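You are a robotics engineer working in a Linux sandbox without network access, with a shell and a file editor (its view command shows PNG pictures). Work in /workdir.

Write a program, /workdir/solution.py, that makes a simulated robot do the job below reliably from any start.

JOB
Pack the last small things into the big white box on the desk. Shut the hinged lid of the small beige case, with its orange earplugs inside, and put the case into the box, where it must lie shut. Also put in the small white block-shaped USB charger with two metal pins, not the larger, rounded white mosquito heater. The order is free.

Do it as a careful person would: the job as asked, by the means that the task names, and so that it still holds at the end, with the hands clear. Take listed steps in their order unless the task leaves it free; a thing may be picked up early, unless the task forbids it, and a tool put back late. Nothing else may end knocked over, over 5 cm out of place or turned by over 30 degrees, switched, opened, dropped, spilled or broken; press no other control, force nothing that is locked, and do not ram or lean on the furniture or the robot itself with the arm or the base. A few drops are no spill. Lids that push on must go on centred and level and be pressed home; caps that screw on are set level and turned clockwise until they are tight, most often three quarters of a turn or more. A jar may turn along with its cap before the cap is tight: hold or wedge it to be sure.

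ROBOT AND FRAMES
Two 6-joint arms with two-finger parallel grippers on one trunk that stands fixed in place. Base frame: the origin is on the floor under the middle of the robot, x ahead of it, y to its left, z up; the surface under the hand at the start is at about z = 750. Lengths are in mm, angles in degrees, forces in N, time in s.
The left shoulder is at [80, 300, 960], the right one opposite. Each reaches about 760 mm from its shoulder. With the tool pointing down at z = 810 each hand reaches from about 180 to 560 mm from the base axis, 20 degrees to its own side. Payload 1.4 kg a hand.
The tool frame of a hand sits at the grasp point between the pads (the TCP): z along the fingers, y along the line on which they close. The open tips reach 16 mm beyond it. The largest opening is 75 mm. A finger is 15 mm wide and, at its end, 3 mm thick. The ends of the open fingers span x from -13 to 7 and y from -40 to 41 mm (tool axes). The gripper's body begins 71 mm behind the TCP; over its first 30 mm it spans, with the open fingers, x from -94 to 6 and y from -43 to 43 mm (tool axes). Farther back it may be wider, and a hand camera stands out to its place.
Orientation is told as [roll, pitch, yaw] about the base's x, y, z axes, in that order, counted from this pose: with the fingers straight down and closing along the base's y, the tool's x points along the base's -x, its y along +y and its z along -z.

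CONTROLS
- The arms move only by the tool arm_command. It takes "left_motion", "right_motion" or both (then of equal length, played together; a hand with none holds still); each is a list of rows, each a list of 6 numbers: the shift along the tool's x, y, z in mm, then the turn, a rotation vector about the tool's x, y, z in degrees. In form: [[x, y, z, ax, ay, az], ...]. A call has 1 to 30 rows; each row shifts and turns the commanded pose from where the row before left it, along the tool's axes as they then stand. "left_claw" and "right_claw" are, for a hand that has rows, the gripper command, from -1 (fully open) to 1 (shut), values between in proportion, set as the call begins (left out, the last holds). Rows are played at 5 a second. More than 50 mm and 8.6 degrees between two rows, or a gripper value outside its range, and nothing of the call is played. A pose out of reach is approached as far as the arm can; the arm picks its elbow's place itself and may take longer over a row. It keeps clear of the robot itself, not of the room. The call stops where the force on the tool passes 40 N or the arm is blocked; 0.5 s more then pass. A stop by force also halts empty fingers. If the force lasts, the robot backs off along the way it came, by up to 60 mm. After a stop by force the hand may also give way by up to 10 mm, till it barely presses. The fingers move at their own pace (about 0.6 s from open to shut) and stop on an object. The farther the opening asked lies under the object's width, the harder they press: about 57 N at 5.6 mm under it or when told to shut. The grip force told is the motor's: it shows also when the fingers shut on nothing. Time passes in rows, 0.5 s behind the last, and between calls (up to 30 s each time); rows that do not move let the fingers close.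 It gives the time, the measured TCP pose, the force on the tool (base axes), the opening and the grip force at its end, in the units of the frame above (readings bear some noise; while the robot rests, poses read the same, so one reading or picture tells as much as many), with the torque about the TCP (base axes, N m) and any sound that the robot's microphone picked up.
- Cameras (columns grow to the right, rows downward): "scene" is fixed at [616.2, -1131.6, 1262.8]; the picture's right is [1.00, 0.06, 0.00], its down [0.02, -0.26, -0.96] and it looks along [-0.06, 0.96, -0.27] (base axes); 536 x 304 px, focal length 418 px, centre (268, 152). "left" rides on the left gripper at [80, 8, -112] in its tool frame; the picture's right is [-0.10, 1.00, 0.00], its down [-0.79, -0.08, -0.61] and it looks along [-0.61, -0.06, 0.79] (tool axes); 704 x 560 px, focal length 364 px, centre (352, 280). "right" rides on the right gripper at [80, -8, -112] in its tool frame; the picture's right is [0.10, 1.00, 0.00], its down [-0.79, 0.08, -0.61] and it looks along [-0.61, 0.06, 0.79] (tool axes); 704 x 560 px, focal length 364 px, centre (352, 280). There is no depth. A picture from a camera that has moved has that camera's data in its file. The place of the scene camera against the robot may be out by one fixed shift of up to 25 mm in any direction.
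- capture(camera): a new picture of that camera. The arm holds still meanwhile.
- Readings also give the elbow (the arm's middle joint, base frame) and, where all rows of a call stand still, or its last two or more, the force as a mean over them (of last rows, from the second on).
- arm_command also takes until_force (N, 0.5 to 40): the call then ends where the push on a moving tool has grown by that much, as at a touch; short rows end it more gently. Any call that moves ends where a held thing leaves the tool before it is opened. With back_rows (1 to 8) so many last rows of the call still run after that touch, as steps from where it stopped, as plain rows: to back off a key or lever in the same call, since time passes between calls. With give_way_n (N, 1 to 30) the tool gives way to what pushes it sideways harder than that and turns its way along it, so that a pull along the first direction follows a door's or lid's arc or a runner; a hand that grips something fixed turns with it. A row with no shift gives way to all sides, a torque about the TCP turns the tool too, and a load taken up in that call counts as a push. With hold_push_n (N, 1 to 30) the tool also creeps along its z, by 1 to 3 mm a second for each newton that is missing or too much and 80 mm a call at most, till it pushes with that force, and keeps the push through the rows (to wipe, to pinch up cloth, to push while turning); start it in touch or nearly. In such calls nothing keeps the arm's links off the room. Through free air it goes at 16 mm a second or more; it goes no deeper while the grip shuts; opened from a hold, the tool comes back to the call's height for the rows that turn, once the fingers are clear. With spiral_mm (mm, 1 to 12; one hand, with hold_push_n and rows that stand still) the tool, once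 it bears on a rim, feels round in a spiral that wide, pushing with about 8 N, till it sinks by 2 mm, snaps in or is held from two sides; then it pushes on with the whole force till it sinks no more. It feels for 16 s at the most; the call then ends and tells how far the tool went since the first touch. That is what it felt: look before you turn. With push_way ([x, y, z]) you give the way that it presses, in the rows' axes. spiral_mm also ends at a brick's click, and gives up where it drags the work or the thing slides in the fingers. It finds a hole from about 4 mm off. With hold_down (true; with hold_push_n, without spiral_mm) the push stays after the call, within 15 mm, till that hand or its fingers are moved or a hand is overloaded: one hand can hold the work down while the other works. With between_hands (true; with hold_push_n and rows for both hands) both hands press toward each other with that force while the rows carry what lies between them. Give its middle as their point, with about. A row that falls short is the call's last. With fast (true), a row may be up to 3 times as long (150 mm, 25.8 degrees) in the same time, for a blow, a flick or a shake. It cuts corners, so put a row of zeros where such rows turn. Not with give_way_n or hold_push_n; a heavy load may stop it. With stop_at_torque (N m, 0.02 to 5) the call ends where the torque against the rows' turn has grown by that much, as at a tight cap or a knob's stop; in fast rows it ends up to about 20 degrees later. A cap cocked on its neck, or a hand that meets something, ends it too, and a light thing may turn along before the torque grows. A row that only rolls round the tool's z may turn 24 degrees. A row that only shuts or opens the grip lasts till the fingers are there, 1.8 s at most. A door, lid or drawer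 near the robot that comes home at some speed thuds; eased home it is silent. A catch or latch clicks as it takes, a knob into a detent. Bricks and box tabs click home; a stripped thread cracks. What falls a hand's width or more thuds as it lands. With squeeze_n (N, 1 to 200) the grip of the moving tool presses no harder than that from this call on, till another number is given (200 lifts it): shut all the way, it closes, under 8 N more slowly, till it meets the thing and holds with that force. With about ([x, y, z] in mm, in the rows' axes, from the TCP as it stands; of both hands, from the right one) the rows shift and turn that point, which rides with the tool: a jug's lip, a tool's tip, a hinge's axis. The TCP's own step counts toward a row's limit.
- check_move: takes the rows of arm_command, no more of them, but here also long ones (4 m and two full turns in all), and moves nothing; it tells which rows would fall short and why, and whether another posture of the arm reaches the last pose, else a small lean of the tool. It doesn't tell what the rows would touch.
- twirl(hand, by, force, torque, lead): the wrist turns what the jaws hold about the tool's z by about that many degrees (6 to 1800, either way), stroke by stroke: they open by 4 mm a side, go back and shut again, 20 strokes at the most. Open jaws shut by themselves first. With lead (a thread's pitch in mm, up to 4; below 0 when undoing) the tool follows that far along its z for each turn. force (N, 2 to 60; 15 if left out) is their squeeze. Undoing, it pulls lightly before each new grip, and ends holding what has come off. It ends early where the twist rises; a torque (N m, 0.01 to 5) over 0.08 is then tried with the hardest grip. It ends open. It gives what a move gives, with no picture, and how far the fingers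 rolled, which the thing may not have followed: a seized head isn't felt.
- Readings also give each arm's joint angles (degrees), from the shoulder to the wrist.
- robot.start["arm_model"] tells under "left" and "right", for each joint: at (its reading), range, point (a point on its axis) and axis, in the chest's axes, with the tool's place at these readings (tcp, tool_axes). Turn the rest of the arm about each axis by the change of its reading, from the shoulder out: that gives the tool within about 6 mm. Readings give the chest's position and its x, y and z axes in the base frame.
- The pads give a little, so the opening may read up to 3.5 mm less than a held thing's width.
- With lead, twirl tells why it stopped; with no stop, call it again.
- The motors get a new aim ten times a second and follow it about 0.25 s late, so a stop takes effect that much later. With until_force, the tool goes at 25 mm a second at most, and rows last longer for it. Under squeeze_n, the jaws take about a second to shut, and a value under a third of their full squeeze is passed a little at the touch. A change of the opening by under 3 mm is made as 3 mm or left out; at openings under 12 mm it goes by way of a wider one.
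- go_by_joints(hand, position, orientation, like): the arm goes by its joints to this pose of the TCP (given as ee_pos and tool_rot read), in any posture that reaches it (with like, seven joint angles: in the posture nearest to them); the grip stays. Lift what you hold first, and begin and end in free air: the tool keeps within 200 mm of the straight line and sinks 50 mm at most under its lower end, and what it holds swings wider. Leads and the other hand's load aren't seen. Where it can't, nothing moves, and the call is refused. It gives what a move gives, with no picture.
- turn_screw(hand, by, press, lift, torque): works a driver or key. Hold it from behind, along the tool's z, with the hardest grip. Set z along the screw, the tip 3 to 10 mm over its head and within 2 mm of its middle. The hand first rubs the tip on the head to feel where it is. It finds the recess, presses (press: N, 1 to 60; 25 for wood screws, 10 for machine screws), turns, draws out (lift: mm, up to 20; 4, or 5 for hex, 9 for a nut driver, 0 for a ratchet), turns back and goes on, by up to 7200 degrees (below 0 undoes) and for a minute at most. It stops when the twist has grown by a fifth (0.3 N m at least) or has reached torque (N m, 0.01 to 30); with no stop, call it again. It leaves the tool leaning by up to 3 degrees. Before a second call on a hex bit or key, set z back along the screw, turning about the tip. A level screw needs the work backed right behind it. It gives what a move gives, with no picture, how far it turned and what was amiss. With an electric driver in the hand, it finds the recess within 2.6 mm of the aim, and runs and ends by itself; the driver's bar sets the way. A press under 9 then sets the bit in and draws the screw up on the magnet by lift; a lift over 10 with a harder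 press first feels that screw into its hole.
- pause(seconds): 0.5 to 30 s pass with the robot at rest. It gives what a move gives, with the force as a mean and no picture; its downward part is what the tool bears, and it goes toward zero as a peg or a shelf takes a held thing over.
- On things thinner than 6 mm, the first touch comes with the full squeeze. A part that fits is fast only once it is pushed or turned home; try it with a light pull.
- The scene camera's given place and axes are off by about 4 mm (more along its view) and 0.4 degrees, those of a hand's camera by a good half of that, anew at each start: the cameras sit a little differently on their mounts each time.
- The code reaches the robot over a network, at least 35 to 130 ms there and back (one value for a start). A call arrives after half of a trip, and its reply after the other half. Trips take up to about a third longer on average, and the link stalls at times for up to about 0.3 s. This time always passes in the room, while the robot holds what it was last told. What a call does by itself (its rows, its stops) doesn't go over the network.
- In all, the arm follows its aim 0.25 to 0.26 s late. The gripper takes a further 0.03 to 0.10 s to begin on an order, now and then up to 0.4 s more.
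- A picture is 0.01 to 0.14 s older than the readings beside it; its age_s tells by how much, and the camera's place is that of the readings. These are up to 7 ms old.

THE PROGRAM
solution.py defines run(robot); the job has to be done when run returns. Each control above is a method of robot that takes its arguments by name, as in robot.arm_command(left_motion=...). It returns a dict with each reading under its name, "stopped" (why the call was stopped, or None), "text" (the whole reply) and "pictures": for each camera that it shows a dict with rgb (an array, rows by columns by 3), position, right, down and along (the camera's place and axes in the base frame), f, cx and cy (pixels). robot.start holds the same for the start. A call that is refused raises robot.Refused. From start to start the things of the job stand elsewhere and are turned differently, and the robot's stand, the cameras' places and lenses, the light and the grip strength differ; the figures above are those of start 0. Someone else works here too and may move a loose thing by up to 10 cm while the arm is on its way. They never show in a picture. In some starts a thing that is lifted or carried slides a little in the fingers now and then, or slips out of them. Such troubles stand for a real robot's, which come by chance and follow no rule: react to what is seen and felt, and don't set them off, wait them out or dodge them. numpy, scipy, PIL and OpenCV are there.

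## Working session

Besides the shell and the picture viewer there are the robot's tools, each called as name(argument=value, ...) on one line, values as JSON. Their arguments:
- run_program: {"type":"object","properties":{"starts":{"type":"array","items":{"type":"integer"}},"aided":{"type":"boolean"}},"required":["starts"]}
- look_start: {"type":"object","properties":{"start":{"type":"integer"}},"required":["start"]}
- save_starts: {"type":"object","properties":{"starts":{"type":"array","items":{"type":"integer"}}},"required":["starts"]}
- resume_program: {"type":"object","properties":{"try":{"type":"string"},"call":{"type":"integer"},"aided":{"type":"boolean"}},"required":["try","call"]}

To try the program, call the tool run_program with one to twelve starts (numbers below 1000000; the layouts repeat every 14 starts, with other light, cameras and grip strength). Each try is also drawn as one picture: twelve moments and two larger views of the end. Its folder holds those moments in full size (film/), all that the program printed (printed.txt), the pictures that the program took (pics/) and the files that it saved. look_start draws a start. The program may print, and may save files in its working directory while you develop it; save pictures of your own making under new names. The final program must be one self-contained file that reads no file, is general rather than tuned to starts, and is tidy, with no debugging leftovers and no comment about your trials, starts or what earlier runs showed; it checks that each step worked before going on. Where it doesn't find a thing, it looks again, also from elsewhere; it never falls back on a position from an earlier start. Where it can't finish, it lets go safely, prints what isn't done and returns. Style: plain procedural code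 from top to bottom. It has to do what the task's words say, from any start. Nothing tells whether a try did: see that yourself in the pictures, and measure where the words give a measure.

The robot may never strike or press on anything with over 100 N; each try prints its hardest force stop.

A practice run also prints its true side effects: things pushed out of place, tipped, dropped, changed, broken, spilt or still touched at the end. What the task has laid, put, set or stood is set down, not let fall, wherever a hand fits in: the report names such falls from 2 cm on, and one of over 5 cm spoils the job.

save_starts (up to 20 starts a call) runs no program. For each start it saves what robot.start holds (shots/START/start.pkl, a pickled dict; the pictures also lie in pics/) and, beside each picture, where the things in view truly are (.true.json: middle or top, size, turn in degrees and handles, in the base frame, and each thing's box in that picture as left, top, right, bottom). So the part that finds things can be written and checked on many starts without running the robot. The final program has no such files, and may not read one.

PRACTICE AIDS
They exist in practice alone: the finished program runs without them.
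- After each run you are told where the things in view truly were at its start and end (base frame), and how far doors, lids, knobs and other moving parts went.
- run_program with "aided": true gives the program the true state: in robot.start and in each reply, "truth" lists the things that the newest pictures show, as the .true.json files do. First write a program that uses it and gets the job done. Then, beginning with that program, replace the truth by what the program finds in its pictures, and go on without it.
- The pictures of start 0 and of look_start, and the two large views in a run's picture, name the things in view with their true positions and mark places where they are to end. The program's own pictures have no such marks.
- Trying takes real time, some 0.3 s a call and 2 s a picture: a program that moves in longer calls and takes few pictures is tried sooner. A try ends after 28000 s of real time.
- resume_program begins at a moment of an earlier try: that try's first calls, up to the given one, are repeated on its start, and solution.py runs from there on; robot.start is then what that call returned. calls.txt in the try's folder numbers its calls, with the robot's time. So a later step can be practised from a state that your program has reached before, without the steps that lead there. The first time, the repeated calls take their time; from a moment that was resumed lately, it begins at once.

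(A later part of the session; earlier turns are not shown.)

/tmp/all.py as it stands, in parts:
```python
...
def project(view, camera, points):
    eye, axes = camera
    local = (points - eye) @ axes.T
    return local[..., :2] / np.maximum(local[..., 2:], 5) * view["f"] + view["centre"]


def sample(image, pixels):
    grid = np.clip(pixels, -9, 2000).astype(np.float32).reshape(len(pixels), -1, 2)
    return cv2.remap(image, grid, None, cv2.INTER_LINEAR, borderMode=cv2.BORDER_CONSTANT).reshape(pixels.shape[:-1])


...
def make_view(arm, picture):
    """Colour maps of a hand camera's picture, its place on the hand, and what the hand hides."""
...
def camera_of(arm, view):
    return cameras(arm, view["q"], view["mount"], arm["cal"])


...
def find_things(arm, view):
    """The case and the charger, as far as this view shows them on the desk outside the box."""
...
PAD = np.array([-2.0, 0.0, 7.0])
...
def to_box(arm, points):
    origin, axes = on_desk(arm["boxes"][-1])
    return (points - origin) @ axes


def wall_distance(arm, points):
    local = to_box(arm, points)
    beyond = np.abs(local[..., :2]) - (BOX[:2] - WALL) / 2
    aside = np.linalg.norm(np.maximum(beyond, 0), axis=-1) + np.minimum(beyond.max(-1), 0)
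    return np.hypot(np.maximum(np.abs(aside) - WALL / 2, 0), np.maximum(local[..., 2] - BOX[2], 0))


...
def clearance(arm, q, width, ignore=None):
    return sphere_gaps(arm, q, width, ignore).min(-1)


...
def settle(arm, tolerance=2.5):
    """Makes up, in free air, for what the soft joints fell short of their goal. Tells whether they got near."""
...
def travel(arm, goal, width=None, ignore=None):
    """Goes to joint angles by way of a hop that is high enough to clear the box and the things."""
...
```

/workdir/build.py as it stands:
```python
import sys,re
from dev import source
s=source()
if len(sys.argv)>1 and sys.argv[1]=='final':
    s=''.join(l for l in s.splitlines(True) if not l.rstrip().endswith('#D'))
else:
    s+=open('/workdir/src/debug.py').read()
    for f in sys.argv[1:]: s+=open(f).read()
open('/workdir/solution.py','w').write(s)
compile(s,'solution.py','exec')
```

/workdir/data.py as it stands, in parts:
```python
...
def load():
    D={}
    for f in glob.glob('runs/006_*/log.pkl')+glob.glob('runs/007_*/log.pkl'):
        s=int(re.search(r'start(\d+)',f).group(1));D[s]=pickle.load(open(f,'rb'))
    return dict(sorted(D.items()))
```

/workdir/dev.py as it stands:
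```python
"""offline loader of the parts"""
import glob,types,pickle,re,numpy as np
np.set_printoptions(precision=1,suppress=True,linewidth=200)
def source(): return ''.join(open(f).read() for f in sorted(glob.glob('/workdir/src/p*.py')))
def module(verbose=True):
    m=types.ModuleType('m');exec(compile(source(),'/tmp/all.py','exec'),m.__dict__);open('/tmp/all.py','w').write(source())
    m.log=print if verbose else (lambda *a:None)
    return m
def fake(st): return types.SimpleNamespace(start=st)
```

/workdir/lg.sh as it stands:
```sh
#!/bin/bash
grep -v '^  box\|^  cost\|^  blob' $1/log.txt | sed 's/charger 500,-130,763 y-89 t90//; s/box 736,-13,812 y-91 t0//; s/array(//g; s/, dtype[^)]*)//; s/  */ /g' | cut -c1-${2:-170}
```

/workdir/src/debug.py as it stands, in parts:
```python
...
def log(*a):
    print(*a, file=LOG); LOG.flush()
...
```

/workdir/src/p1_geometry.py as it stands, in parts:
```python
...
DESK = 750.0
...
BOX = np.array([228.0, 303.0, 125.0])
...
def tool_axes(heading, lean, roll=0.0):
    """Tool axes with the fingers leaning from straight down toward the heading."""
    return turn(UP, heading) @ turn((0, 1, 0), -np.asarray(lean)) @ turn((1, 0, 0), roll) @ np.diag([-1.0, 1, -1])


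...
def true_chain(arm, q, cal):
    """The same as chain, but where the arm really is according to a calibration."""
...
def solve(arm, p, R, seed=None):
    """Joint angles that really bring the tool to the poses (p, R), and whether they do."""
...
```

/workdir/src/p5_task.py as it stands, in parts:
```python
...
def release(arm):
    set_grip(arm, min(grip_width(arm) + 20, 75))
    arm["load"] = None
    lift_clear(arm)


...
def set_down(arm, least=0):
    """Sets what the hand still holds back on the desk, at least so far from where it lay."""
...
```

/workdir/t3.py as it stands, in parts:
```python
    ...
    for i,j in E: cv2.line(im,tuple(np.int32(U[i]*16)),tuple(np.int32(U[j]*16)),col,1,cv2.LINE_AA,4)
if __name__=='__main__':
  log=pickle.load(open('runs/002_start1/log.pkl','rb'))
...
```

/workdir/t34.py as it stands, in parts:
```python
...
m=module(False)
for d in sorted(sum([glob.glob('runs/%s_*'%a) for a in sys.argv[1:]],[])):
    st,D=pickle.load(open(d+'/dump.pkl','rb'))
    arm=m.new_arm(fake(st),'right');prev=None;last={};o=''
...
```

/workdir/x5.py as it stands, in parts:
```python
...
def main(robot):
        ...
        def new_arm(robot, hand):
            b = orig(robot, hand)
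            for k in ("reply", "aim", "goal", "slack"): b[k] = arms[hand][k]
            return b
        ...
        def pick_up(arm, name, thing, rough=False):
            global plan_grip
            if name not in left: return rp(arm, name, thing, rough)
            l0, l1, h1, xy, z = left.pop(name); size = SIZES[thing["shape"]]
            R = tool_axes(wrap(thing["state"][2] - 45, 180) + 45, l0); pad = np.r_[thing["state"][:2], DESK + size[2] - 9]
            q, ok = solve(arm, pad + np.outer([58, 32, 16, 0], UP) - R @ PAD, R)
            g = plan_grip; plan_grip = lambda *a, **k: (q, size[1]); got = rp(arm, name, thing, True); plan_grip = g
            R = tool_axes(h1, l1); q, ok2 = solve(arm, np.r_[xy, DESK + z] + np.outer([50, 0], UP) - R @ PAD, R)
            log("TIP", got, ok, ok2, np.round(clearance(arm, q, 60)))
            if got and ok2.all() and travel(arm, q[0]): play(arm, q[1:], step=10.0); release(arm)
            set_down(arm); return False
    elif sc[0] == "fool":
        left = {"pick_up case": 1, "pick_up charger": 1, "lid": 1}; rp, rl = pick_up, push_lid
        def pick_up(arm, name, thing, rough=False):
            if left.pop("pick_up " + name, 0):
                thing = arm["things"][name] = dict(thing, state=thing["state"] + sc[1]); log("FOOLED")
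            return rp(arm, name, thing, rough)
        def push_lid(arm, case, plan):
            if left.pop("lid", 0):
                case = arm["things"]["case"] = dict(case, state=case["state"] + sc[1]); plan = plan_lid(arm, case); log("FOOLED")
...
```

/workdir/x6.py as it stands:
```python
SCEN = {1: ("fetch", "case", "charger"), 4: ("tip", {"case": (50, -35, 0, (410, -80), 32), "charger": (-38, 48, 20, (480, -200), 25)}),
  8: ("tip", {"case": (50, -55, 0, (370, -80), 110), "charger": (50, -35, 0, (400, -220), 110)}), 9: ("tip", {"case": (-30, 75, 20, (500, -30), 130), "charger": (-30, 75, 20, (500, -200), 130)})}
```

run_program(starts=[1,4,8,9], aided=true)

```text
start 1: the program ran to its end; ended at 336 s after 178 calls; force stops 0; side effects: none; picture: runs/029_start1/film.png
truly, at the start (base frame, mm): earplug case lid middle [508.0, 50.0, 785.0], turned to 100.0 degrees (shut 0.0, open 115.0); beige earplug case middle [480.0, 50.0, 757.0], turned -90.0 degrees; big white box middle [736.0, -13.0, 812.0], turned -91.0 degrees; white usb charger middle [500.0, -130.0, 763.0], turned -89.0 degrees; orange earplug middle [474.0, 50.0, 759.0], turned 0.0 degrees; orange earplug middle [486.0, 50.0, 759.0], turned -179.0 degrees; white carton of cotton pads middle [668.0, 122.0, 762.0], turned -91.0 degrees; flat white carton of floss middle [733.0, 121.0, 758.0], turned -91.0 degrees; thick white supply flex middle [614.0, 612.0, 738.0]; slim white toothbrush carton middle [739.0, 53.0, 762.0], turned -91.0 degrees; cap of the shampoo tube middle [722.0, 21.0, 767.0], turned -92.0 degrees
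truly, at the end (base frame, mm): big white box middle [736.0, -13.0, 812.0], turned -91.0 degrees; white usb charger middle [720.0, -122.0, 785.0], turned 117.0 degrees; white carton of cotton pads middle [668.0, 122.0, 762.0], turned -91.0 degrees; flat white carton of floss middle [733.0, 121.0, 758.0], turned -91.0 degrees; thick white supply flex middle [614.0, 612.0, 738.0]; slim white toothbrush carton middle [739.0, 53.0, 762.0], turned -91.0 degrees; cap of the shampoo tube middle [722.0, 21.0, 767.0], turned -92.0 degrees
truly, parts that move: earplug case lid turns from 0 (shut) to 115 (open) degrees: 100 at the start, -0 to 100.3 on the way, -0 at the end
scenario ('fetch', 'case', 'charger')
The charger and the shut case are in the box.

start 4: the program ran to its end; ended at 268 s after 138 calls; force stops 0; side effects: none; picture: runs/029_start4/film.png
truly, at the start (base frame, mm): earplug case lid middle [508.0, 50.0, 785.0], turned to 100.0 degrees (shut 0.0, open 115.0); beige earplug case middle [480.0, 50.0, 757.0], turned -90.0 degrees; big white box middle [736.0, -13.0, 812.0], turned -91.0 degrees; white usb charger middle [500.0, -130.0, 763.0], turned -89.0 degrees; orange earplug middle [474.0, 50.0, 759.0], turned 0.0 degrees; orange earplug middle [486.0, 50.0, 759.0], turned -179.0 degrees; white carton of cotton pads middle [668.0, 122.0, 762.0], turned -91.0 degrees; thick white supply flex middle [614.0, 612.0, 738.0]
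truly, at the end (base frame, mm): earplug case lid middle [704.0, -58.0, 782.0], turned to -0.0 degrees (shut 0.0, open 115.0); beige earplug case middle [706.0, -56.0, 772.0], turned -105.0 degrees; big white box middle [736.0, -13.0, 812.0], turned -91.0 degrees; white carton of cotton pads middle [668.0, 122.0, 762.0], turned -91.0 degrees; orange earplug middle [700.0, -71.0, 769.0], turned -81.0 degrees; orange earplug middle [707.0, -63.0, 772.0], turned 106.0 degrees; thick white supply flex middle [614.0, 612.0, 738.0]
truly, parts that move: earplug case lid turns from 0 (shut) to 115 (open) degrees: 100 at the start, -0 to 100 on the way, -0 at the end; red switch of the socket block turns from -12 (shut) to 12 (open) degrees: -12 at the start, -12 to -12 on the way, -12 at the end
scenario ('tip', {'case': (50, -35, 0, (410, -80), 32), 'charger': (-38, 48, 20, (480, -200), 25)})
t188 stopped in row 6 (right hand): the arm was blocked (hand on something outside); the commanded pose is now the measured one
The charger and the shut case are in the box.

start 8: the program ran to its end; ended at 284 s after 151 calls; force stops 0; side effects: none; picture: runs/029_start8/film.png
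truly, at the start (base frame, mm): earplug case lid middle [508.0, 50.0, 785.0], turned to 100.0 degrees (shut 0.0, open 115.0); beige earplug case middle [480.0, 50.0, 757.0], turned -90.0 degrees; big white box middle [736.0, -13.0, 812.0], turned -91.0 degrees; white usb charger middle [500.0, -130.0, 763.0], turned -89.0 degrees; orange earplug middle [474.0, 50.0, 759.0], turned 0.0 degrees; orange earplug middle [486.0, 50.0, 759.0], turned -179.0 degrees; white carton of cotton pads middle [668.0, 122.0, 762.0], turned -91.0 degrees; flat white carton of floss middle [733.0, 121.0, 758.0], turned -91.0 degrees; thick white supply flex middle [614.0, 612.0, 738.0]; slim white toothbrush carton middle [739.0, 53.0, 762.0], turned -91.0 degrees; cap of the shampoo tube middle [722.0, 21.0, 767.0], turned -92.0 degrees
truly, at the end (base frame, mm): earplug case lid middle [705.0, -61.0, 780.0], turned to -0.0 degrees (shut 0.0, open 115.0); beige earplug case middle [706.0, -58.0, 770.0], turned -90.0 degrees; big white box middle [736.0, -13.0, 812.0], turned -91.0 degrees; white carton of cotton pads middle [668.0, 122.0, 762.0], turned -91.0 degrees; orange earplug middle [700.0, -67.0, 768.0], turned 154.0 degrees; flat white carton of floss middle [733.0, 121.0, 758.0], turned -91.0 degrees; orange earplug middle [709.0, -67.0, 769.0], turned 139.0 degrees; thick white supply flex middle [614.0, 612.0, 738.0]; slim white toothbrush carton middle [739.0, 53.0, 762.0], turned -91.0 degrees; cap of the shampoo tube middle [722.0, 21.0, 767.0], turned -92.0 degrees
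truly, parts that move: earplug case lid turns from 0 (shut) to 115 (open) degrees: 100 at the start, -0 to 100 on the way, -0 at the end; red switch of the socket block turns from -12 (shut) to 12 (open) degrees: -12 at the start, -12 to -12 on the way, -12 at the end
scenario ('tip', {'case': (50, -55, 0, (370, -80), 110), 'charger': (50, -35, 0, (400, -220), 110)})
The charger and the shut case are in the box.

start 9: the program ran to its end; ended at 268 s after 131 calls; force stops 0; side effects: none; picture: runs/029_start9/film.png
truly, at the start (base frame, mm): earplug case lid middle [508.0, 50.0, 785.0], turned to 100.0 degrees (shut 0.0, open 115.0); beige earplug case middle [480.0, 50.0, 757.0], turned -90.0 degrees; big white box middle [736.0, -13.0, 812.0], turned -91.0 degrees; white usb charger middle [500.0, -130.0, 763.0], turned -89.0 degrees; orange earplug middle [474.0, 50.0, 759.0], turned 0.0 degrees; orange earplug middle [486.0, 50.0, 759.0], turned -179.0 degrees; white carton of cotton pads middle [668.0, 122.0, 762.0], turned -91.0 degrees; flat white carton of floss middle [733.0, 121.0, 758.0], turned -91.0 degrees; thick white supply flex middle [614.0, 612.0, 738.0]; slim white toothbrush carton middle [739.0, 53.0, 762.0], turned -91.0 degrees
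truly, at the end (base frame, mm): earplug case lid middle [730.0, -61.0, 780.0], turned to -0.0 degrees (shut 0.0, open 115.0); beige earplug case middle [729.0, -58.0, 770.0], turned -89.0 degrees; big white box middle [736.0, -13.0, 812.0], turned -91.0 degrees; white carton of cotton pads middle [668.0, 122.0, 762.0], turned -91.0 degrees; flat white carton of floss middle [733.0, 121.0, 758.0], turned -91.0 degrees; thick white supply flex middle [614.0, 612.0, 738.0]; orange earplug middle [729.0, -67.0, 769.0], turned 171.0 degrees; orange earplug middle [739.0, -66.0, 768.0], turned -24.0 degrees; slim white toothbrush carton middle [739.0, 53.0, 762.0], turned -91.0 degrees
truly, parts that move: earplug case lid turns from 0 (shut) to 115 (open) degrees: 100 at the start, -0 to 100 on the way, -0 at the end; red switch of the socket block turns from -12 (shut) to 12 (open) degrees: -12 at the start, -12 to -12 on the way, -12 at the end
scenario ('tip', {'case': (-30, 75, 20, (500, -30), 130), 'charger': (-30, 75, 20, (500, -200), 130)})
t85 stopped in row 12 (right hand): the arm was blocked (hand on something outside); the commanded pose is now the measured one
t184 stopped in row 3 (right hand): the arm was blocked (hand on something outside); the commanded pose is now the measured one
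The charger and the shut case are in the box.
```

```bash
cd /workdir && python3 sm.py 029; for s in 4 8 9; do grep -A7 "^TIP" runs/029_start$s/log.txt | grep -E "TIP|  >" | sed 's/box 736,-13,812 y-91 t0//; s/F \[[^]]*\]//; s/  */ /g' | cut -c1-150 | awk '/TIP/{print;n=0;next}{l=$0; n++; if(n==4)print l}'; done
```

```text
start1 t335 lid2 grip5 entry2 case 709,-58,770 t21 chg 720,-122,785 t90 | case rel 702,-60,792 chg rel 720,-121,788 | news ['2004 0', '2048 0']
start4 t268 lid2 grip4 entry2 case 706,-56,772 t15 chg 723,-125,785 t90 | case rel 702,-62,795 97:the arm was blocked (hand on chg rel 723,-124,794 | news ['1892 0', '2240 0']
start8 t284 lid2 grip4 entry2 case 706,-58,770 t19 chg 720,-122,785 t90 | case rel 701,-62,787 chg rel 720,-122,789 | news ['2184 0', '2100 0']
start9 t267 lid2 grip4 entry2 case 729,-58,770 t18 chg 718,-121,785 t90 | 42:the arm was blocked (hand on case rel 707,-58,792 89:the arm was blocked (hand on chg rel 718,-121,791 | news ['3276 0', '2144 0']
TIP True [ True True True True] [False False] [-105. -130.]
 >52 t93 [465.8 54.2 821.2] w 73.2 0.1 lid -0 case 470,50,757 y-98 t0 charger 500,-130,763 y-89 t90 
TIP False [False False False False] [ True True] [47. 8.]
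TIP True [ True True True True] [False False] [-119. -139.]
TIP True [ True True True True] [False False] [-15. -23.]
TIP False [False False False False] [ True True] [114. 73.]
TIP False [False False False False] [ True True] [123. 73.]
```

```bash
cd /workdir && python3 - <<'E'
s=open('x5.py').read()
a=s.index('            l0, l1, h1'); b=s.index('    elif sc[0] == "fool"')
s=s[:a]+'''            want, xy = left.pop(name)
            got = rp(arm, name, thing)
            if not got: return False
            p0, R0 = true_chain(arm, arm["taken"][2][-1], arm["cal"])[:2]
            local = R0.T @ np.array(want, float)
            g = np.mgrid[-170:180:15, -50:130:10, -80:81:10].reshape(3, -1); R = tool_axes(*g)
            order = np.argsort(-(R @ local)[:, 2])[:2500]; R = R[order]; best = None
            for z in (28, 40, 60, 90, 130):
                q, ok = solve(arm, np.r_[xy, DESK + z] - R @ PAD, R)
                good = np.nonzero(ok & (q[:, 2] > 45))[0]; good = good[clearance(arm, q[good], 70) > 12] if len(good) else good
                if len(good):
                    k = good[0]; up = (R[k] @ local)[2] - z / 1000
                    if best is None or up > best[0]: best = (up, z, q[k], g[:, order[k]])
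            log("TIP", best)
            if travel(arm, best[2]): settle(arm); release(arm)
            set_down(arm); return False
'''+s[b:]
open('x5.py','w').write(s)
open('x6.py','w').write('''SCEN = {4: ("tip", {"case": ((0, 0, -1), (450, -50)), "charger": ((0, 1, 0), (450, -200))}),
  8: ("tip", {"case": ((1, 0, 0), (450, -50)), "charger": ((0, 1, 0), (480, -130))}), 9: ("tip", {"case": ((0, 1, 0), (470, -30)), "charger": ((1, 0, 0), (470, -200))})}
''')
E
python3 build.py x5.py x6.py
```

```text
(no output)
```

run_program(starts=[4,8,9], aided=true)

```text
start 4: the program ran to its end; ended at 311 s after 163 calls; force stops 0; side effects: none; picture: runs/030_start4/film.png
truly, at the start (base frame, mm): earplug case lid middle [508.0, 50.0, 785.0], turned to 100.0 degrees (shut 0.0, open 115.0); beige earplug case middle [480.0, 50.0, 757.0], turned -90.0 degrees; big white box middle [736.0, -13.0, 812.0], turned -91.0 degrees; white usb charger middle [500.0, -130.0, 763.0], turned -89.0 degrees; orange earplug middle [474.0, 50.0, 759.0], turned 0.0 degrees; orange earplug middle [486.0, 50.0, 759.0], turned -179.0 degrees; white carton of cotton pads middle [668.0, 122.0, 762.0], turned -91.0 degrees; thick white supply flex middle [614.0, 612.0, 738.0]
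truly, at the end (base frame, mm): earplug case lid middle [718.0, -61.0, 781.0], turned to -0.0 degrees (shut 0.0, open 115.0); beige earplug case middle [717.0, -58.0, 771.0], turned -90.0 degrees; big white box middle [736.0, -13.0, 812.0], turned -91.0 degrees; white carton of cotton pads middle [668.0, 122.0, 762.0], turned -91.0 degrees; thick white supply flex middle [614.0, 612.0, 738.0]; orange earplug middle [717.0, -67.0, 770.0], turned 166.0 degrees; orange earplug middle [728.0, -67.0, 769.0], turned -174.0 degrees
truly, parts that move: earplug case lid turns from 0 (shut) to 115 (open) degrees: 100 at the start, -0 to 100 on the way, -0 at the end; red switch of the socket block turns from -12 (shut) to 12 (open) degrees: -12 at the start, -12 to -12 on the way, -12 at the end
scenario ('tip', {'case': ((0, 0, -1), (450, -50)), 'charger': ((0, 1, 0), (450, -200))})
The charger and the shut case are in the box.

start 8: the program ran to its end; ended at 315 s after 160 calls; force stops 0; side effects: none; picture: runs/030_start8/film.png
truly, at the start (base frame, mm): earplug case lid middle [508.0, 50.0, 785.0], turned to 100.0 degrees (shut 0.0, open 115.0); beige earplug case middle [480.0, 50.0, 757.0], turned -90.0 degrees; big white box middle [736.0, -13.0, 812.0], turned -91.0 degrees; white usb charger middle [500.0, -130.0, 763.0], turned -89.0 degrees; orange earplug middle [474.0, 50.0, 759.0], turned 0.0 degrees; orange earplug middle [486.0, 50.0, 759.0], turned -179.0 degrees; white carton of cotton pads middle [668.0, 122.0, 762.0], turned -91.0 degrees; flat white carton of floss middle [733.0, 121.0, 758.0], turned -91.0 degrees; thick white supply flex middle [614.0, 612.0, 738.0]; slim white toothbrush carton middle [739.0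, 53.0, 762.0], turned -91.0 degrees; cap of the shampoo tube middle [722.0, 21.0, 767.0], turned -92.0 degrees
truly, at the end (base frame, mm): earplug case lid middle [713.0, -56.0, 765.0], turned to -0.0 degrees (shut 0.0, open 115.0); beige earplug case middle [713.0, -59.0, 775.0], turned 90.0 degrees; big white box middle [736.0, -13.0, 812.0], turned -91.0 degrees; white carton of cotton pads middle [668.0, 122.0, 762.0], turned -91.0 degrees; flat white carton of floss middle [733.0, 121.0, 758.0], turned -91.0 degrees; orange earplug middle [703.0, -66.0, 769.0], turned 44.0 degrees; thick white supply flex middle [614.0, 612.0, 738.0]; orange earplug middle [712.0, -67.0, 769.0], turned 30.0 degrees; slim white toothbrush carton middle [739.0, 53.0, 762.0], turned -91.0 degrees; cap of the shampoo tube middle [722.0, 21.0, 767.0], turned -92.0 degrees
truly, parts that move: earplug case lid turns from 0 (shut) to 115 (open) degrees: 100 at the start, -0 to 100 on the way, -0 at the end; red switch of the socket block turns from -12 (shut) to 12 (open) degrees: -12 at the start, -12 to -12 on the way, -12 at the end
scenario ('tip', {'case': ((1, 0, 0), (450, -50)), 'charger': ((0, 1, 0), (480, -130))})
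The charger and the shut case are in the box.

start 9: the program ran to its end; ended at 389 s after 197 calls; force stops 0; side effects: usb charger was dropped, not set down; white usb charger was let fall 9 cm into its place; picture: runs/030_start9/film.png
truly, at the start (base frame, mm): earplug case lid middle [508.0, 50.0, 785.0], turned to 100.0 degrees (shut 0.0, open 115.0); beige earplug case middle [480.0, 50.0, 757.0], turned -90.0 degrees; big white box middle [736.0, -13.0, 812.0], turned -91.0 degrees; white usb charger middle [500.0, -130.0, 763.0], turned -89.0 degrees; orange earplug middle [474.0, 50.0, 759.0], turned 0.0 degrees; orange earplug middle [486.0, 50.0, 759.0], turned -179.0 degrees; white carton of cotton pads middle [668.0, 122.0, 762.0], turned -91.0 degrees; flat white carton of floss middle [733.0, 121.0, 758.0], turned -91.0 degrees; thick white supply flex middle [614.0, 612.0, 738.0]; slim white toothbrush carton middle [739.0, 53.0, 762.0], turned -91.0 degrees
truly, at the end (base frame, mm): big white box middle [736.0, -13.0, 812.0], turned -91.0 degrees; white usb charger middle [645.0, -299.0, 764.0], turned 56.0 degrees; white carton of cotton pads middle [668.0, 122.0, 762.0], turned -91.0 degrees; broad white shoe cloth carton middle [735.0, -136.0, 762.0], turned -91.0 degrees; flat white carton of floss middle [733.0, 121.0, 758.0], turned -91.0 degrees; thick white supply flex middle [614.0, 612.0, 738.0]; slim white toothbrush carton middle [739.0, 53.0, 762.0], turned -91.0 degrees
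truly, parts that move: earplug case lid turns from 0 (shut) to 115 (open) degrees: 100 at the start, -0 to 100 on the way, -0 at the end; red switch of the socket block turns from -12 (shut) to 12 (open) degrees: -12 at the start, -12 to -12 on the way, -12 at the end
scenario ('tip', {'case': ((0, 1, 0), (470, -30)), 'charger': ((1, 0, 0), (470, -200))})
Not done: the charger was not found
```

```bash
cd /workdir && python3 sm.py 030; for s in 4 8 9; do echo == $s; awk '/^TIP/{print;n=0;on=1;next} on&&/  >/{l=$0} on&&/LOOK/{n++; if(n==1)print l; if(n<=3)print} /grip plan|lid plan/{if(on)print; on=0}' runs/030_start$s/log.txt | sed 's/box 736,-13,812 y-91 t0//; s/F \[[^]]*\]//; s/array(//g; s/np.float64//; s/  */ /g' | cut -c1-170; done
```

```text
start4 t310 lid2 grip6 entry2 case 717,-58,771 t19 chg 701,-122,785 t90 | case rel 701,-64,792 chg rel 702,-121,792 | news ['2956 0', '2136 0']
start8 t314 lid2 grip6 entry2 case 713,-59,775 t162 chg 719,-122,786 t90 | case rel 705,-61,801 chg rel 718,-120,792 | news ['2580 0', '2016 0']
start9 t388 lid2 grip4 entry1 case 706,-56,772 t13 chg 645,-299,764 t90 | case rel 701,-58,784 | news ['2000 0']
== 4
TIP ((0.3850768448035229), 130, [ 9.9, 52.5, 105.4, -26.7, 11.3, 102.7]), [ -5, -50, 80]))
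 >53 t102 [ 379.9 -102. 980.5] w 0.0 45.2 lid -0 case 423,-1,757 y-147 t0 charger 500,-130,763 y-89 t90 
 @54 LOOK True {'charger': ('char', [ 505.4, -134.6, 91.6, 0. , 0. ]), 0.9), 'case': ('case', [427.2, 1.8, 123.4, -0.5, -0. ]), 0.92)}
 @56 LOOK True {'case': ('case', [426. , 2. , 123.6, 0.1, 0. ]), 0.93)}
 grip plan 180 41 0 7 3.2 20.0
TIP ((0.5126362962724523), 130, [ 39.1, 37.3, 137.8, -78.6, 170.9, 5.9]), [ 40, 90, -80]))
 >109 t219 [ 378.5 -100.6 976.1] w 0.0 0.0 lid -0 case 717,-58,771 y-90 t19 charger 531,-283,763 y152 t90 
 @110 LOOK True {}
 @112 LOOK True {}
 @114 LOOK True {}
 grip plan 180 50 0 0 0.0 26.0
== 8
TIP ((0.5302318214438649), 130, [ 53.9, 45.7, 122.3, -83.5, 171. , 4.4]), [ 55, 100, -80]))
 >54 t109 [380.3 -98.5 980.4] w 0.0 2.0 lid -0 case 540,-59,764 y175 t180 charger 500,-130,763 y-89 t90 
 @55 LOOK True {'case': ('case', [533.9, -54.3, 85.7, -0.6, -0. ]), 0.79), 'charger': ('char', [ 496.9, -132.5, 91.4, 0. , -0. ]), 0.9)}
 @57 LOOK True {'case': ('case', [535.2, -52.2, 85.2, 2.4, -4.6]), 0.8)}
 grip plan 0 50 0 7 5.0 12.0
TIP ((0.5297761578341377), 130, [ 43.8, 45.1, 124.8, -85.9, 165.7, -14.8]), [-110, 100, 80]))
 >115 t234 [ 377.4 -101.6 977.6] w 0.0 21.6 lid -0 case 713,-58,776 y87 t163 charger 546,-187,764 y89 t90 
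 @116 LOOK True {'charger': ('upri', [ 532.4, -182.2, -0.1, 0. , -0. ]), 0.68)}
 @118 LOOK True {}
 @120 LOOK True {'charger': ('char', [ 535.4, -181.3, 3. , 0. , -0. ]), 0.65)}
 grip plan 0 50 0 0 0.0 26.0
== 9
TIP ((0.9316907567955777), 60, [ 45.8, 54.4, 131.5, -82.4, 137.9, 103. ]), [-95, 0, 80]))
 >54 t116 [380.9 -99.5 981.4] w 0.0 25.6 lid -0 case 498,22,757 y-85 t0 charger 500,-130,763 y-89 t90 
 @55 LOOK True {'case': ('case', [501.5, 14.7, 4.9, 0.1, 0. ]), 0.99), 'charger': ('char', [ 502.5, -145.5, 90.3, 0. , 0.1]), 0.9)}
 @57 LOOK True {'case': ('case', [499.5, 17.3, 185. , 0.1, 0.1]), 0.97)}
 grip plan 180 50 0 7 2.3 20.0
TIP ((0.9257323128220427), 60, [ 38.3, 52.8, 122. , -53.9, 158.5, -59.7]), [ 55, 0, -80]))
 >116 t244 [380. -99.7 986.7] w 0.0 0.0 lid -0 case 706,-56,772 y-107 t13 charger 645,-299,764 y56 t90 
 @117 LOOK True {}
 @119 LOOK True {}
 @121 LOOK True {}
```

```bash
cd /workdir && ls runs/030_start9/pics | grep png | tr '\n' ' ' | cut -c1-900; echo; grep -A200 "@117 LOOK" runs/030_start9/log.txt | grep -E "blob|LOOK" | cut -c1-150 | head -30; grep -B3 -A0 -E "@11[68] LOOK|@120 LOOK" runs/030_start8/log.txt | grep blob
```

```text
000_left.png 000_right.png 000_scene.png 002_right.png 005_right.png 007_right.png 010_right.png 012_right.png 015_right.png 018_right.png 021_right.png 024_right.png 027_right.png 040_right.png 043_right.png 054_right.png 057_right.png 072_right.png 075_right.png 078_right.png 091_right.png 095_right.png 123_right.png 126_right.png 129_right.png 131_right.png 146_right.png 149_right.png 151_right.png 153_right.png 155_right.png 157_right.png 160_right.png 162_right.png 164_right.png 166_right.png 169_right.png 171_right.png 174_left.png 176_left.png 178_left.png 181_left.png 183_left.png 185_left.png 187_left.png 190_left.png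 192_left.png 194_left.png 196_left.png 199_left.png 201_left.png 203_left.png 205_left.png 207_left.png 209_left.png 212_left.png 214_left.png 216_left.png 218_left.png 220_left.png 223_left.png 225_left.png 227_left.png 229_left.png 231_left.png 

   @117 LOOK True {}
  blob [ 542. -144.] [('case', 0.65, 0.0), ('case', 0.65, 0.0), ('case', 0.63, 0.0), ('case', 0.71, 0.0)]
   @119 LOOK True {}
   @121 LOOK True {}
   @123 LOOK True {}
   @125 LOOK False {}
   @127 LOOK True {}
   @129 LOOK True {}
   @131 LOOK True {}
   @133 LOOK True {}
   @135 LOOK True {}
   @137 LOOK True {}
   @139 LOOK True {}
   @142 LOOK True {}
   @144 LOOK True {}
   @146 LOOK True {}
   @148 LOOK True {}
   @150 LOOK True {}
  blob [ 635. -290.] [('char', 0.79, 0.86), ('char', 0.79, 0.81), ('case', 0.86, 0.78), ('case', 0.83, 0.74)]
   @152 LOOK True {'charger': ('char', array([ 636.2, -302.7,  136.3,    0. ,   -0. ]), 0.86)}
   @154 LOOK True {}
   @156 LOOK False {}
   @158 LOOK False {}
   @160 LOOK True {}
   @162 LOOK False {}
   @164 LOOK True {}
  blob [501.   3.] [('case', 0.6, 0.0), ('case', 0.59, 0.0), ('case', 0.58, 0.0), ('case', 0.6, 0.0)]
   @166 LOOK True {}
  blob [ 455. -273.] []
   @168 LOOK True {}
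  blob [ 539. -181.] [('upri', 0.82, 0.68), ('char', 0.82, 0.6), ('char', 0.76, 0.6), ('char', 0.83, 0.59)]
  blob [ 539. -182.] [('char', 0.89, 0.51), ('char', 0.81, 0.51), ('char', 0.8, 0.5), ('upri', 0.8, 0.46)]
  blob [ 539. -181.] [('char', 0.86, 0.65), ('char', 0.79, 0.65), ('char', 0.76, 0.65), ('upri', 0.77, 0.57)]
  blob [ 603. -419.] [('case', 0.67, 0.2), ('case', 0.69, 0.14), ('case', 0.66, 0.13)]
```

```bash
cd /workdir && python3 - <<'E'
import cv2,numpy as np,glob
n=['146','149','151','153','155','157','160','162','164','166','169','171']
ims=[cv2.putText(cv2.resize(cv2.imread('runs/030_start9/pics/%s_right.png'%k),None,fx=.5,fy=.5,interpolation=cv2.INTER_AREA),k,(3,16),0,.5,(0,255,255)) for k in n]
cv2.imwrite('m.png',np.concatenate([np.concatenate(ims[i:i+4],1) for i in range(0,12,4)],0))
E
ls runs/030_start8/pics | grep png | tr '\n' ' '
```

```text
000_left.png 000_right.png 000_scene.png 002_right.png 005_right.png 007_right.png 010_right.png 012_right.png 015_right.png 017_right.png 020_right.png 023_right.png 025_right.png 038_right.png 041_right.png 052_right.png 055_right.png 071_right.png 073_right.png 076_right.png 088_right.png 092_right.png 118_right.png 121_right.png 124_right.png 126_right.png 144_right.png 146_right.png 148_right.png 151_right.png 163_right.png 166_right.png 190_right.png 
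```

View /workdir/m.png

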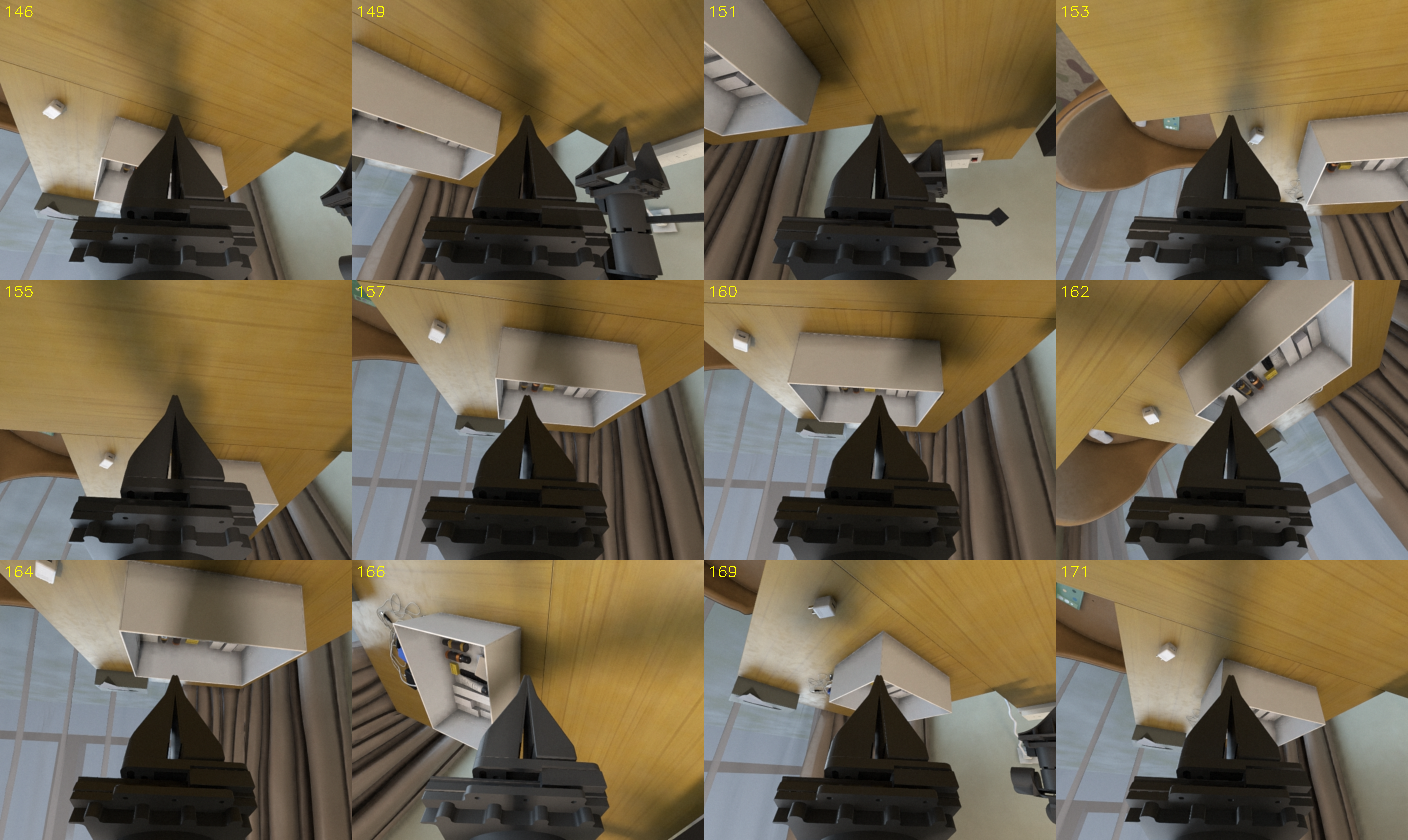

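```bash
cd /workdir && cat > reg.py <<'E'
"""offline regression of find_things over saved looks"""
from dev import *
import sys,json,cv2,os
from multiprocessing import Pool
cv2.setNumThreads(1)
m=module(False)
def looks(d):
    st,D=pickle.load(open(d+'/dump.pkl','rb'))
    pics=sorted(f for f in glob.glob(d+'/pics/*.png') if not f.split('/')[-1].startswith('000') and 'scene' not in f)
    L=[i for i,x in enumerate(D) if x[0]=='look']
    if len(L)!=len(pics): return
    arms={h:m.new_arm(fake(st),h) for h in ('left','right')};T={};k=0
    for i,x in enumerate(D):
        arm=arms[x[1]]
        if x[0]=='move':
            arm['reply']=x[3]
            for t in x[3].get('truth',[]):
                n=t['name'];T['lid' if 'case lid' in n else 'case' if 'beige' in n else 'charger' if 'usb ch' in n else 'box' if 'big white' in n else '']=t
        else:
            f=pics[k];k+=1
            arm['cal'],arm['boxes'],arm['load']=x[2],x[3],x[5]
            j=json.load(open(f[:-4]+'.json'));j={a:np.array(b) for a,b in j.items()};j['rgb']=cv2.imread(f)[...,::-1].copy();j['f']=float(j['f'])
            v=m.make_view(arm,j)
            if arm['boxes']: yield f,arm,v,dict(T)
def one(d):
    out=[]
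    for f,arm,v,T in looks(d):
        if 'box' not in T: continue
        found=m.find_things(arm,v);off=np.array(T['box']['centre'][:2])-arm['boxes'][-1][:2]
        for n in ('case','charger'):
            if n not in T: continue
            c=np.array(T[n]['centre'],float);desk=c[2]<775 and m.wall_distance(arm,c-[*off,0])>5 and (np.abs(m.to_box(arm,c-[*off,0])[:2])>m.BOX[:2]/2).any()
            px=m.project(v,m.camera_of(arm,v),(c-[*off,0])[None])
            vis=desk and m.sample(cv2.erode(v['clear'],np.ones((25,25))),px)[0]>.99
            t=found.get(n)
            out.append((f,n,bool(vis),bool(desk),None if t is None else (t['shape'],t['score'],t['state'][:2]+off-c[:2],t['state'],T.get('lid',{}).get('now'))))
    return out
if __name__=='__main__':
    ds=sorted(sum([glob.glob('runs/%s_*'%a) for a in ('021','025','026','027','029','030')],[]))
    with Pool(os.cpu_count()) as P: R=sum(P.map(one,ds,1),[])
    pickle.dump(R,open('/tmp/reg_%s.pkl'%sys.argv[1],'wb'))
    for n in ('case','charger'):
        r=[x for x in R if x[1]==n];vis=[x for x in r if x[2]];hit=[x for x in vis if x[4]]
        bad=[x for x in r if x[4] and (not x[3] or np.linalg.norm(x[4][2])>30)]
        print(n,'visible',len(vis),'found',len(hit),'false',len(bad),'score',np.round(np.percentile([x[4][1] for x in hit],[2,10,50])*100),'err',np.median([np.linalg.norm(x[4][2]) for x in hit]).round(2))
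        print('  missed',' '.join(x[0][5:].replace('start','').replace('/pics/',':')[:-10] for x in vis if not x[4])[:900])
        print('  false',' '.join(x[0][5:].replace('start','').replace('/pics/',':')[:-10]+str(x[4][3][:2].round()) for x in bad)[:600])
E
nproc; time OMP_NUM_THREADS=1 OPENBLAS_NUM_THREADS=1 python3 reg.py a
```

```text
2
case visible 436 found 366 false 9 score [66. 77. 93.] err 3.15
  missed 021_11:027 021_11:101 021_2:026 021_2:139 021_23:025 021_23:100 021_24:026 021_24:108 021_25:027 021_26:025 021_27:025 021_27:105 021_28:025 021_28:109 025_1:022 025_1:041 025_1:128 025_10:022 025_10:078 025_10:091 025_11:023 025_11:042 025_11:094 025_11:110 025_4:023 025_4:092 025_6:054 025_6:072 025_8:105 026_1:098 026_1:108 026_1:113 026_1:115 026_1:120 026_1:130 026_1:135 026_1:139 026_1:150 026_1:152 026_1:157 026_1:168 026_1:170 026_10:119 026_11:023 026_11:041 026_11:064 026_11:069 026_11:082 026_11:093 026_11:095 026_4:094 026_6:054 026_8:057 026_9:01 027_0:054 027_11:056 027_2:056 027_24:056 027_27:054 029_1:03 029_1:099 029_4:054 029_4:072 029_9:042 029_9:060 030_4:054 030_4:073 030_9:043 030_9:057 030_9:078
  false 021_2:005[506.  50.] 021_24:005[517.  54.] 021_25:007[ 597. -404.] 021_25:091[ 595. -404.] 025_9:00[523.  49.] 026_9:00[517.  63.] 027_2:005[502.  49.] 027_24:005[517.  54.] 027_25:007[ 595. -404.]
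charger visible 417 found 322 false 1 score [68. 80. 96.] err 8.78
  missed 021_11:005 021_23:005 025_1:173 025_10:078 025_11:005 025_11:042 025_11:058 025_11:060 025_11:073 025_11:094 025_11:110 025_4:080 025_4:157 025_6:040 025_8:092 025_9:01 025_9:045 026_1:00 026_1:01 026_1:01 026_1:042 026_1:108 026_1:111 026_1:115 026_1:118 026_1:130 026_1:132 026_1:137 026_1:139 026_1:152 026_1:170 026_1:175 026_11:005 026_11:041 026_11:049 026_11:069 026_11:080 026_11:082 026_11:093 026_11:095 026_4:044 026_4:047 026_4:138 026_4:143 026_6:040 026_9:01 026_9:041 027_0:039 027_0:054 027_11:005 027_24:041 027_27:054 029_1:005 029_1:02 029_1:03 029_1:04 029_1:04 029_1:14 029_1:15 029_4:054 029_4:072 029_9:005 029_9:110 030_4:073 030_4:136 030_4:142 030_4:145 030_4:147 030_4:154 030_8:146 030_8:151 030_9:005 030_9:146 030_9:155 030_9:157 030_9:160 030_9:162 030_9:164 030_9:169 030_9:171 030_9:17 030_9:18 030_9:19 030_9:19 030_9:19 030_9:19 030_9:19 030_9:20 030_9:20 030_9:21 
  false 026_1:047[577. 142.]
real	2m11.232s
user	4m13.287s
sys	0m0.614s
```

```bash
cd /workdir && cat > t35.py <<'E'
from reg import *
R=pickle.load(open('/tmp/reg_%s.pkl'%sys.argv[1],'rb'))
want={}
for x in R:
    if x[2] and not x[4]: want.setdefault(x[0],[]).append(x[1])
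rng=np.random.default_rng(int(sys.argv[2]));keys=sorted(want);keys=[keys[i] for i in sorted(rng.choice(len(keys),min(40,len(keys)),replace=False))]
ims=[]
for d in sorted({k.split('/pics')[0] for k in keys}):
    for f,arm,v,T in looks(d):
        if f not in keys: continue
        n=want[f][0];msgs=[];m.log=lambda *a:msgs.append(a)
        m.find_things(arm,v);off=np.array(T['box']['centre'][:2])-arm['boxes'][-1][:2]
        c=np.array(T[n]['centre'])-[*off,0];u,w=m.project(v,m.camera_of(arm,v),c[None])[0].astype(int)
        msg=[a for a in msgs if np.linalg.norm(a[1]-c[:2])<60]
        txt='no blob' if not msg else 'no guess' if not msg[0][2] else '%s %.2f %.2f'%msg[0][2][0]
        im=cv2.copyMakeBorder(cv2.imread(f),80,80,80,80,0)[w:w+160,u:u+160].copy()
        cv2.putText(im,txt,(2,12),0,.45,(0,0,255));cv2.putText(im,f[5:].replace('start','').replace('/pics/',':')[:-10],(2,155),0,.4,(255,0,0));ims.append(im)
while len(ims)%8: ims.append(ims[0]*0)
cv2.imwrite('m.png',np.concatenate([np.concatenate(ims[i:i+8],1) for i in range(0,len(ims),8)],0))
E
python3 t35.py a 0
```

```text
(no output)
```

View /workdir/m.png

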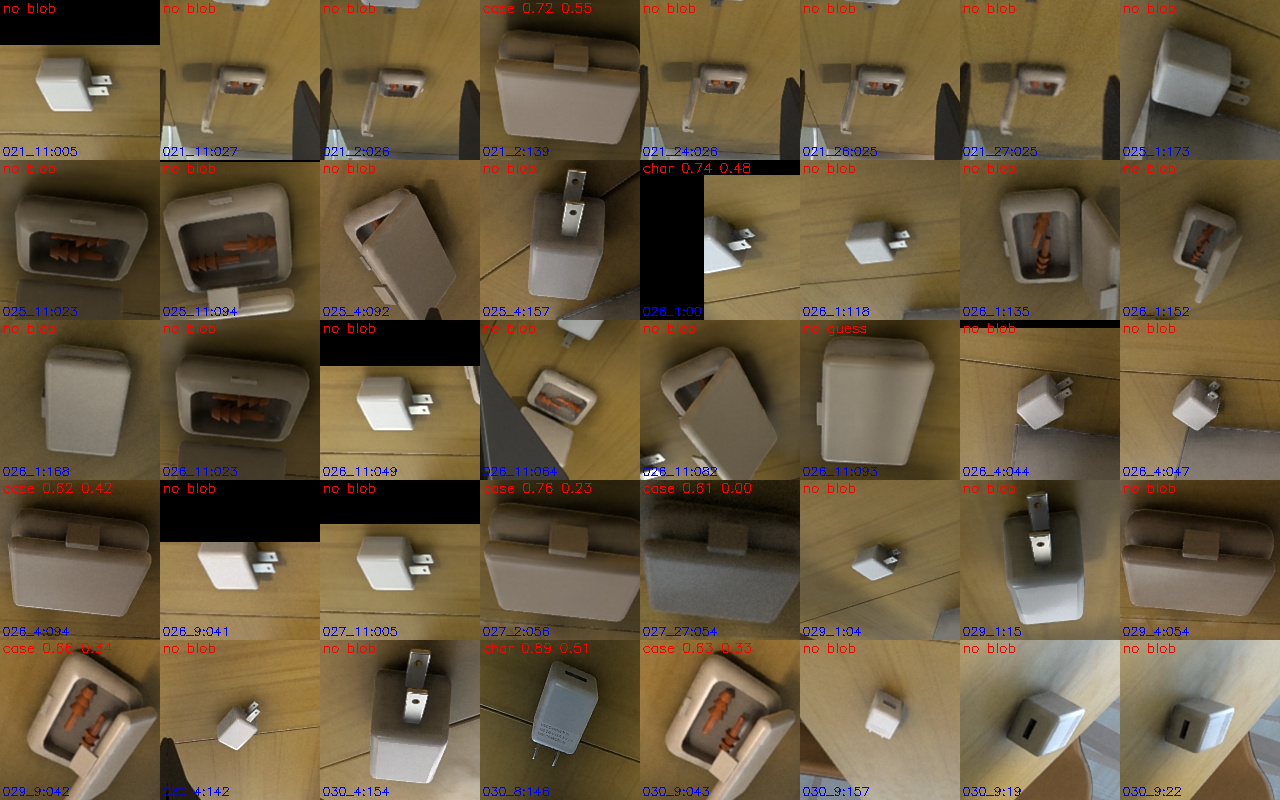

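```bash
cd /workdir && cat > t36.py <<'E'
from reg import *
R=pickle.load(open('/tmp/reg_a.pkl','rb'))
want={}
for x in R:
    if x[2] and not x[4]: want.setdefault(x[0],[]).append(x[1])
rng=np.random.default_rng(0);keys=sorted(want);keys=[keys[i] for i in sorted(rng.choice(len(keys),min(40,len(keys)),replace=False))]
for d in sorted({k.split('/pics')[0] for k in keys}):
    for f,arm,view,T in looks(d):
        if f not in keys: continue
        n=want[f][0];m.find_things(arm,view);off=np.array(T['box']['centre'][:2])-arm['boxes'][-1][:2]
        camera=m.camera_of(arm,view)
        c=np.array(T[n]['centre'])-[*off,0];u,w=m.project(view,camera,c[None])[0].astype(int)
        blue = np.where((view["clear"] > 0) & (view["rgb"][..., 1] > 18), view["blue"], view["wood"])
        blue = cv2.GaussianBlur(np.float32(np.maximum(blue, view["wood"])), (0, 0), 1)
        th=cv2.morphologyEx(blue, cv2.MORPH_TOPHAT, np.ones((141, 141), np.uint8));pale = np.uint8(th > 0.27)
        pale = cv2.morphologyEx(pale, cv2.MORPH_OPEN, np.ones((3, 3), np.uint8))
        pale = cv2.morphologyEx(pale, cv2.MORPH_CLOSE, cv2.getStructuringElement(cv2.MORPH_ELLIPSE, (9, 9)))
        cs=cv2.findContours(pale, cv2.RETR_EXTERNAL, cv2.CHAIN_APPROX_NONE)[0]
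        ct=max(cs,key=lambda k:cv2.pointPolygonTest(k,(float(u),float(w)),True))
        depth=(c-camera[0])@camera[1][2]
        blob = cv2.drawContours(np.zeros_like(pale), [ct], 0, 1, -1)
        around = cv2.dilate(blob, np.ones((11, 11), np.uint8)) > blob
        print(f[5:].replace('start','').replace('/pics/',':')[:-4],n,'wood %.2f area %d clear %.2f ring %.2f %.2f in %.2f'%(view['wood'],cv2.contourArea(ct)*(depth/view['f'])**2,view['clear'][around].mean(),*np.percentile(view['blue'][around],[50,75]),np.median(view['blue'][blob>0])))
E
python3 t36.py
```

```text
021_11:005_right charger wood -0.74 area 9470 clear 0.89 ring -0.35 -0.31 in -0.23
021_11:027_right case wood -0.74 area 13611 clear 0.50 ring -0.47 -0.11 in -0.14
021_2:026_right case wood -0.68 area 12585 clear 0.51 ring -0.41 -0.08 in -0.08
021_2:139_right case wood -0.73 area 1654 clear 1.00 ring -0.54 -0.47 in -0.12
021_24:026_right case wood -0.70 area 13058 clear 0.53 ring -0.43 -0.09 in -0.10
021_26:025_right case wood -0.69 area 12579 clear 0.51 ring -0.42 -0.12 in -0.15
021_27:025_right case wood -0.70 area 13146 clear 0.53 ring -0.44 -0.10 in -0.09
025_1:173_right charger wood -0.74 area 2193 clear 0.77 ring -0.48 -0.36 in -0.21
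025_11:023_right case wood -0.74 area 15413 clear 0.60 ring -0.39 -0.04 in -0.24
025_11:094_right case wood -0.78 area 13123 clear 0.77 ring -0.41 -0.26 in -0.14
025_4:092_right case wood -0.74 area 3149 clear 0.85 ring -0.45 -0.37 in -0.21
025_4:157_right charger wood -0.74 area 3093 clear 0.46 ring -0.35 0.03 in -0.04
026_1:002_left charger wood -0.66 area 1625 clear 0.96 ring -0.43 -0.41 in -0.08
026_1:118_right charger wood -0.74 area 33117 clear 0.61 ring -0.27 0.03 in 0.05
026_1:135_right case wood -0.74 area 8447 clear 0.89 ring -0.44 -0.41 in -0.38
026_1:152_right case wood -0.74 area 30575 clear 0.68 ring -0.39 -0.20 in -0.12
026_1:168_right case wood -0.74 area 2604 clear 1.00 ring -0.41 -0.37 in -0.11
026_11:023_right case wood -0.74 area 15106 clear 0.61 ring -0.39 -0.04 in -0.24
026_11:049_right charger wood -0.75 area 8686 clear 0.89 ring -0.34 -0.29 in -0.23
026_11:064_right case wood -0.75 area 2771 clear 0.69 ring -0.68 -0.19 in -0.18
026_11:082_right case wood -0.75 area 16321 clear 0.72 ring -0.47 -0.13 in -0.21
026_11:093_right case wood -0.76 area 5138 clear 0.99 ring -0.52 -0.44 in -0.16
026_4:044_right charger wood -0.74 area 2005 clear 0.72 ring -0.47 -0.30 in -0.10
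026_4:047_right charger wood -0.74 area 3076 clear 0.75 ring -0.32 -0.23 in -0.23
026_4:094_right case wood -0.76 area 4338 clear 0.98 ring -0.51 -0.45 in -0.33
026_9:041_right charger wood -0.74 area 6639 clear 0.87 ring -0.28 -0.25 in -0.20
027_11:005_right charger wood -0.74 area 9366 clear 0.89 ring -0.34 -0.31 in -0.24
027_2:056_right case wood -0.73 area 2541 clear 0.81 ring -0.47 -0.42 in -0.27
027_27:054_right case wood -0.70 area 3159 clear 0.98 ring -0.45 -0.40 in -0.25
029_1:042_left charger wood -0.69 area 61136 clear 0.57 ring -0.42 0.06 in 0.06
029_1:152_left charger wood -0.71 area 11026 clear 0.50 ring -0.26 -0.09 in -0.09
029_4:054_right case wood -0.75 area 13497 clear 0.68 ring -0.40 -0.22 in -0.16
029_9:042_right case wood -0.76 area 5397 clear 0.96 ring -0.55 -0.50 in -0.35
030_4:142_right charger wood -0.78 area 14735 clear 0.46 ring -0.40 -0.20 in -0.33
030_4:154_right charger wood -0.78 area 207 clear 1.00 ring -0.34 -0.27 in -0.10
030_8:146_right charger wood -0.75 area 1447 clear 1.00 ring -0.60 -0.54 in 0.05
030_9:043_right case wood -0.77 area 5513 clear 0.96 ring -0.55 -0.50 in -0.35
030_9:157_right charger wood -0.78 area 573 clear 1.00 ring -0.16 -0.10 in 0.00
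030_9:190_left charger wood -0.73 area 7866 clear 0.98 ring -0.29 -0.21 in -0.22
030_9:229_left charger wood -0.73 area 4522 clear 0.98 ring -0.27 -0.17 in -0.20
```

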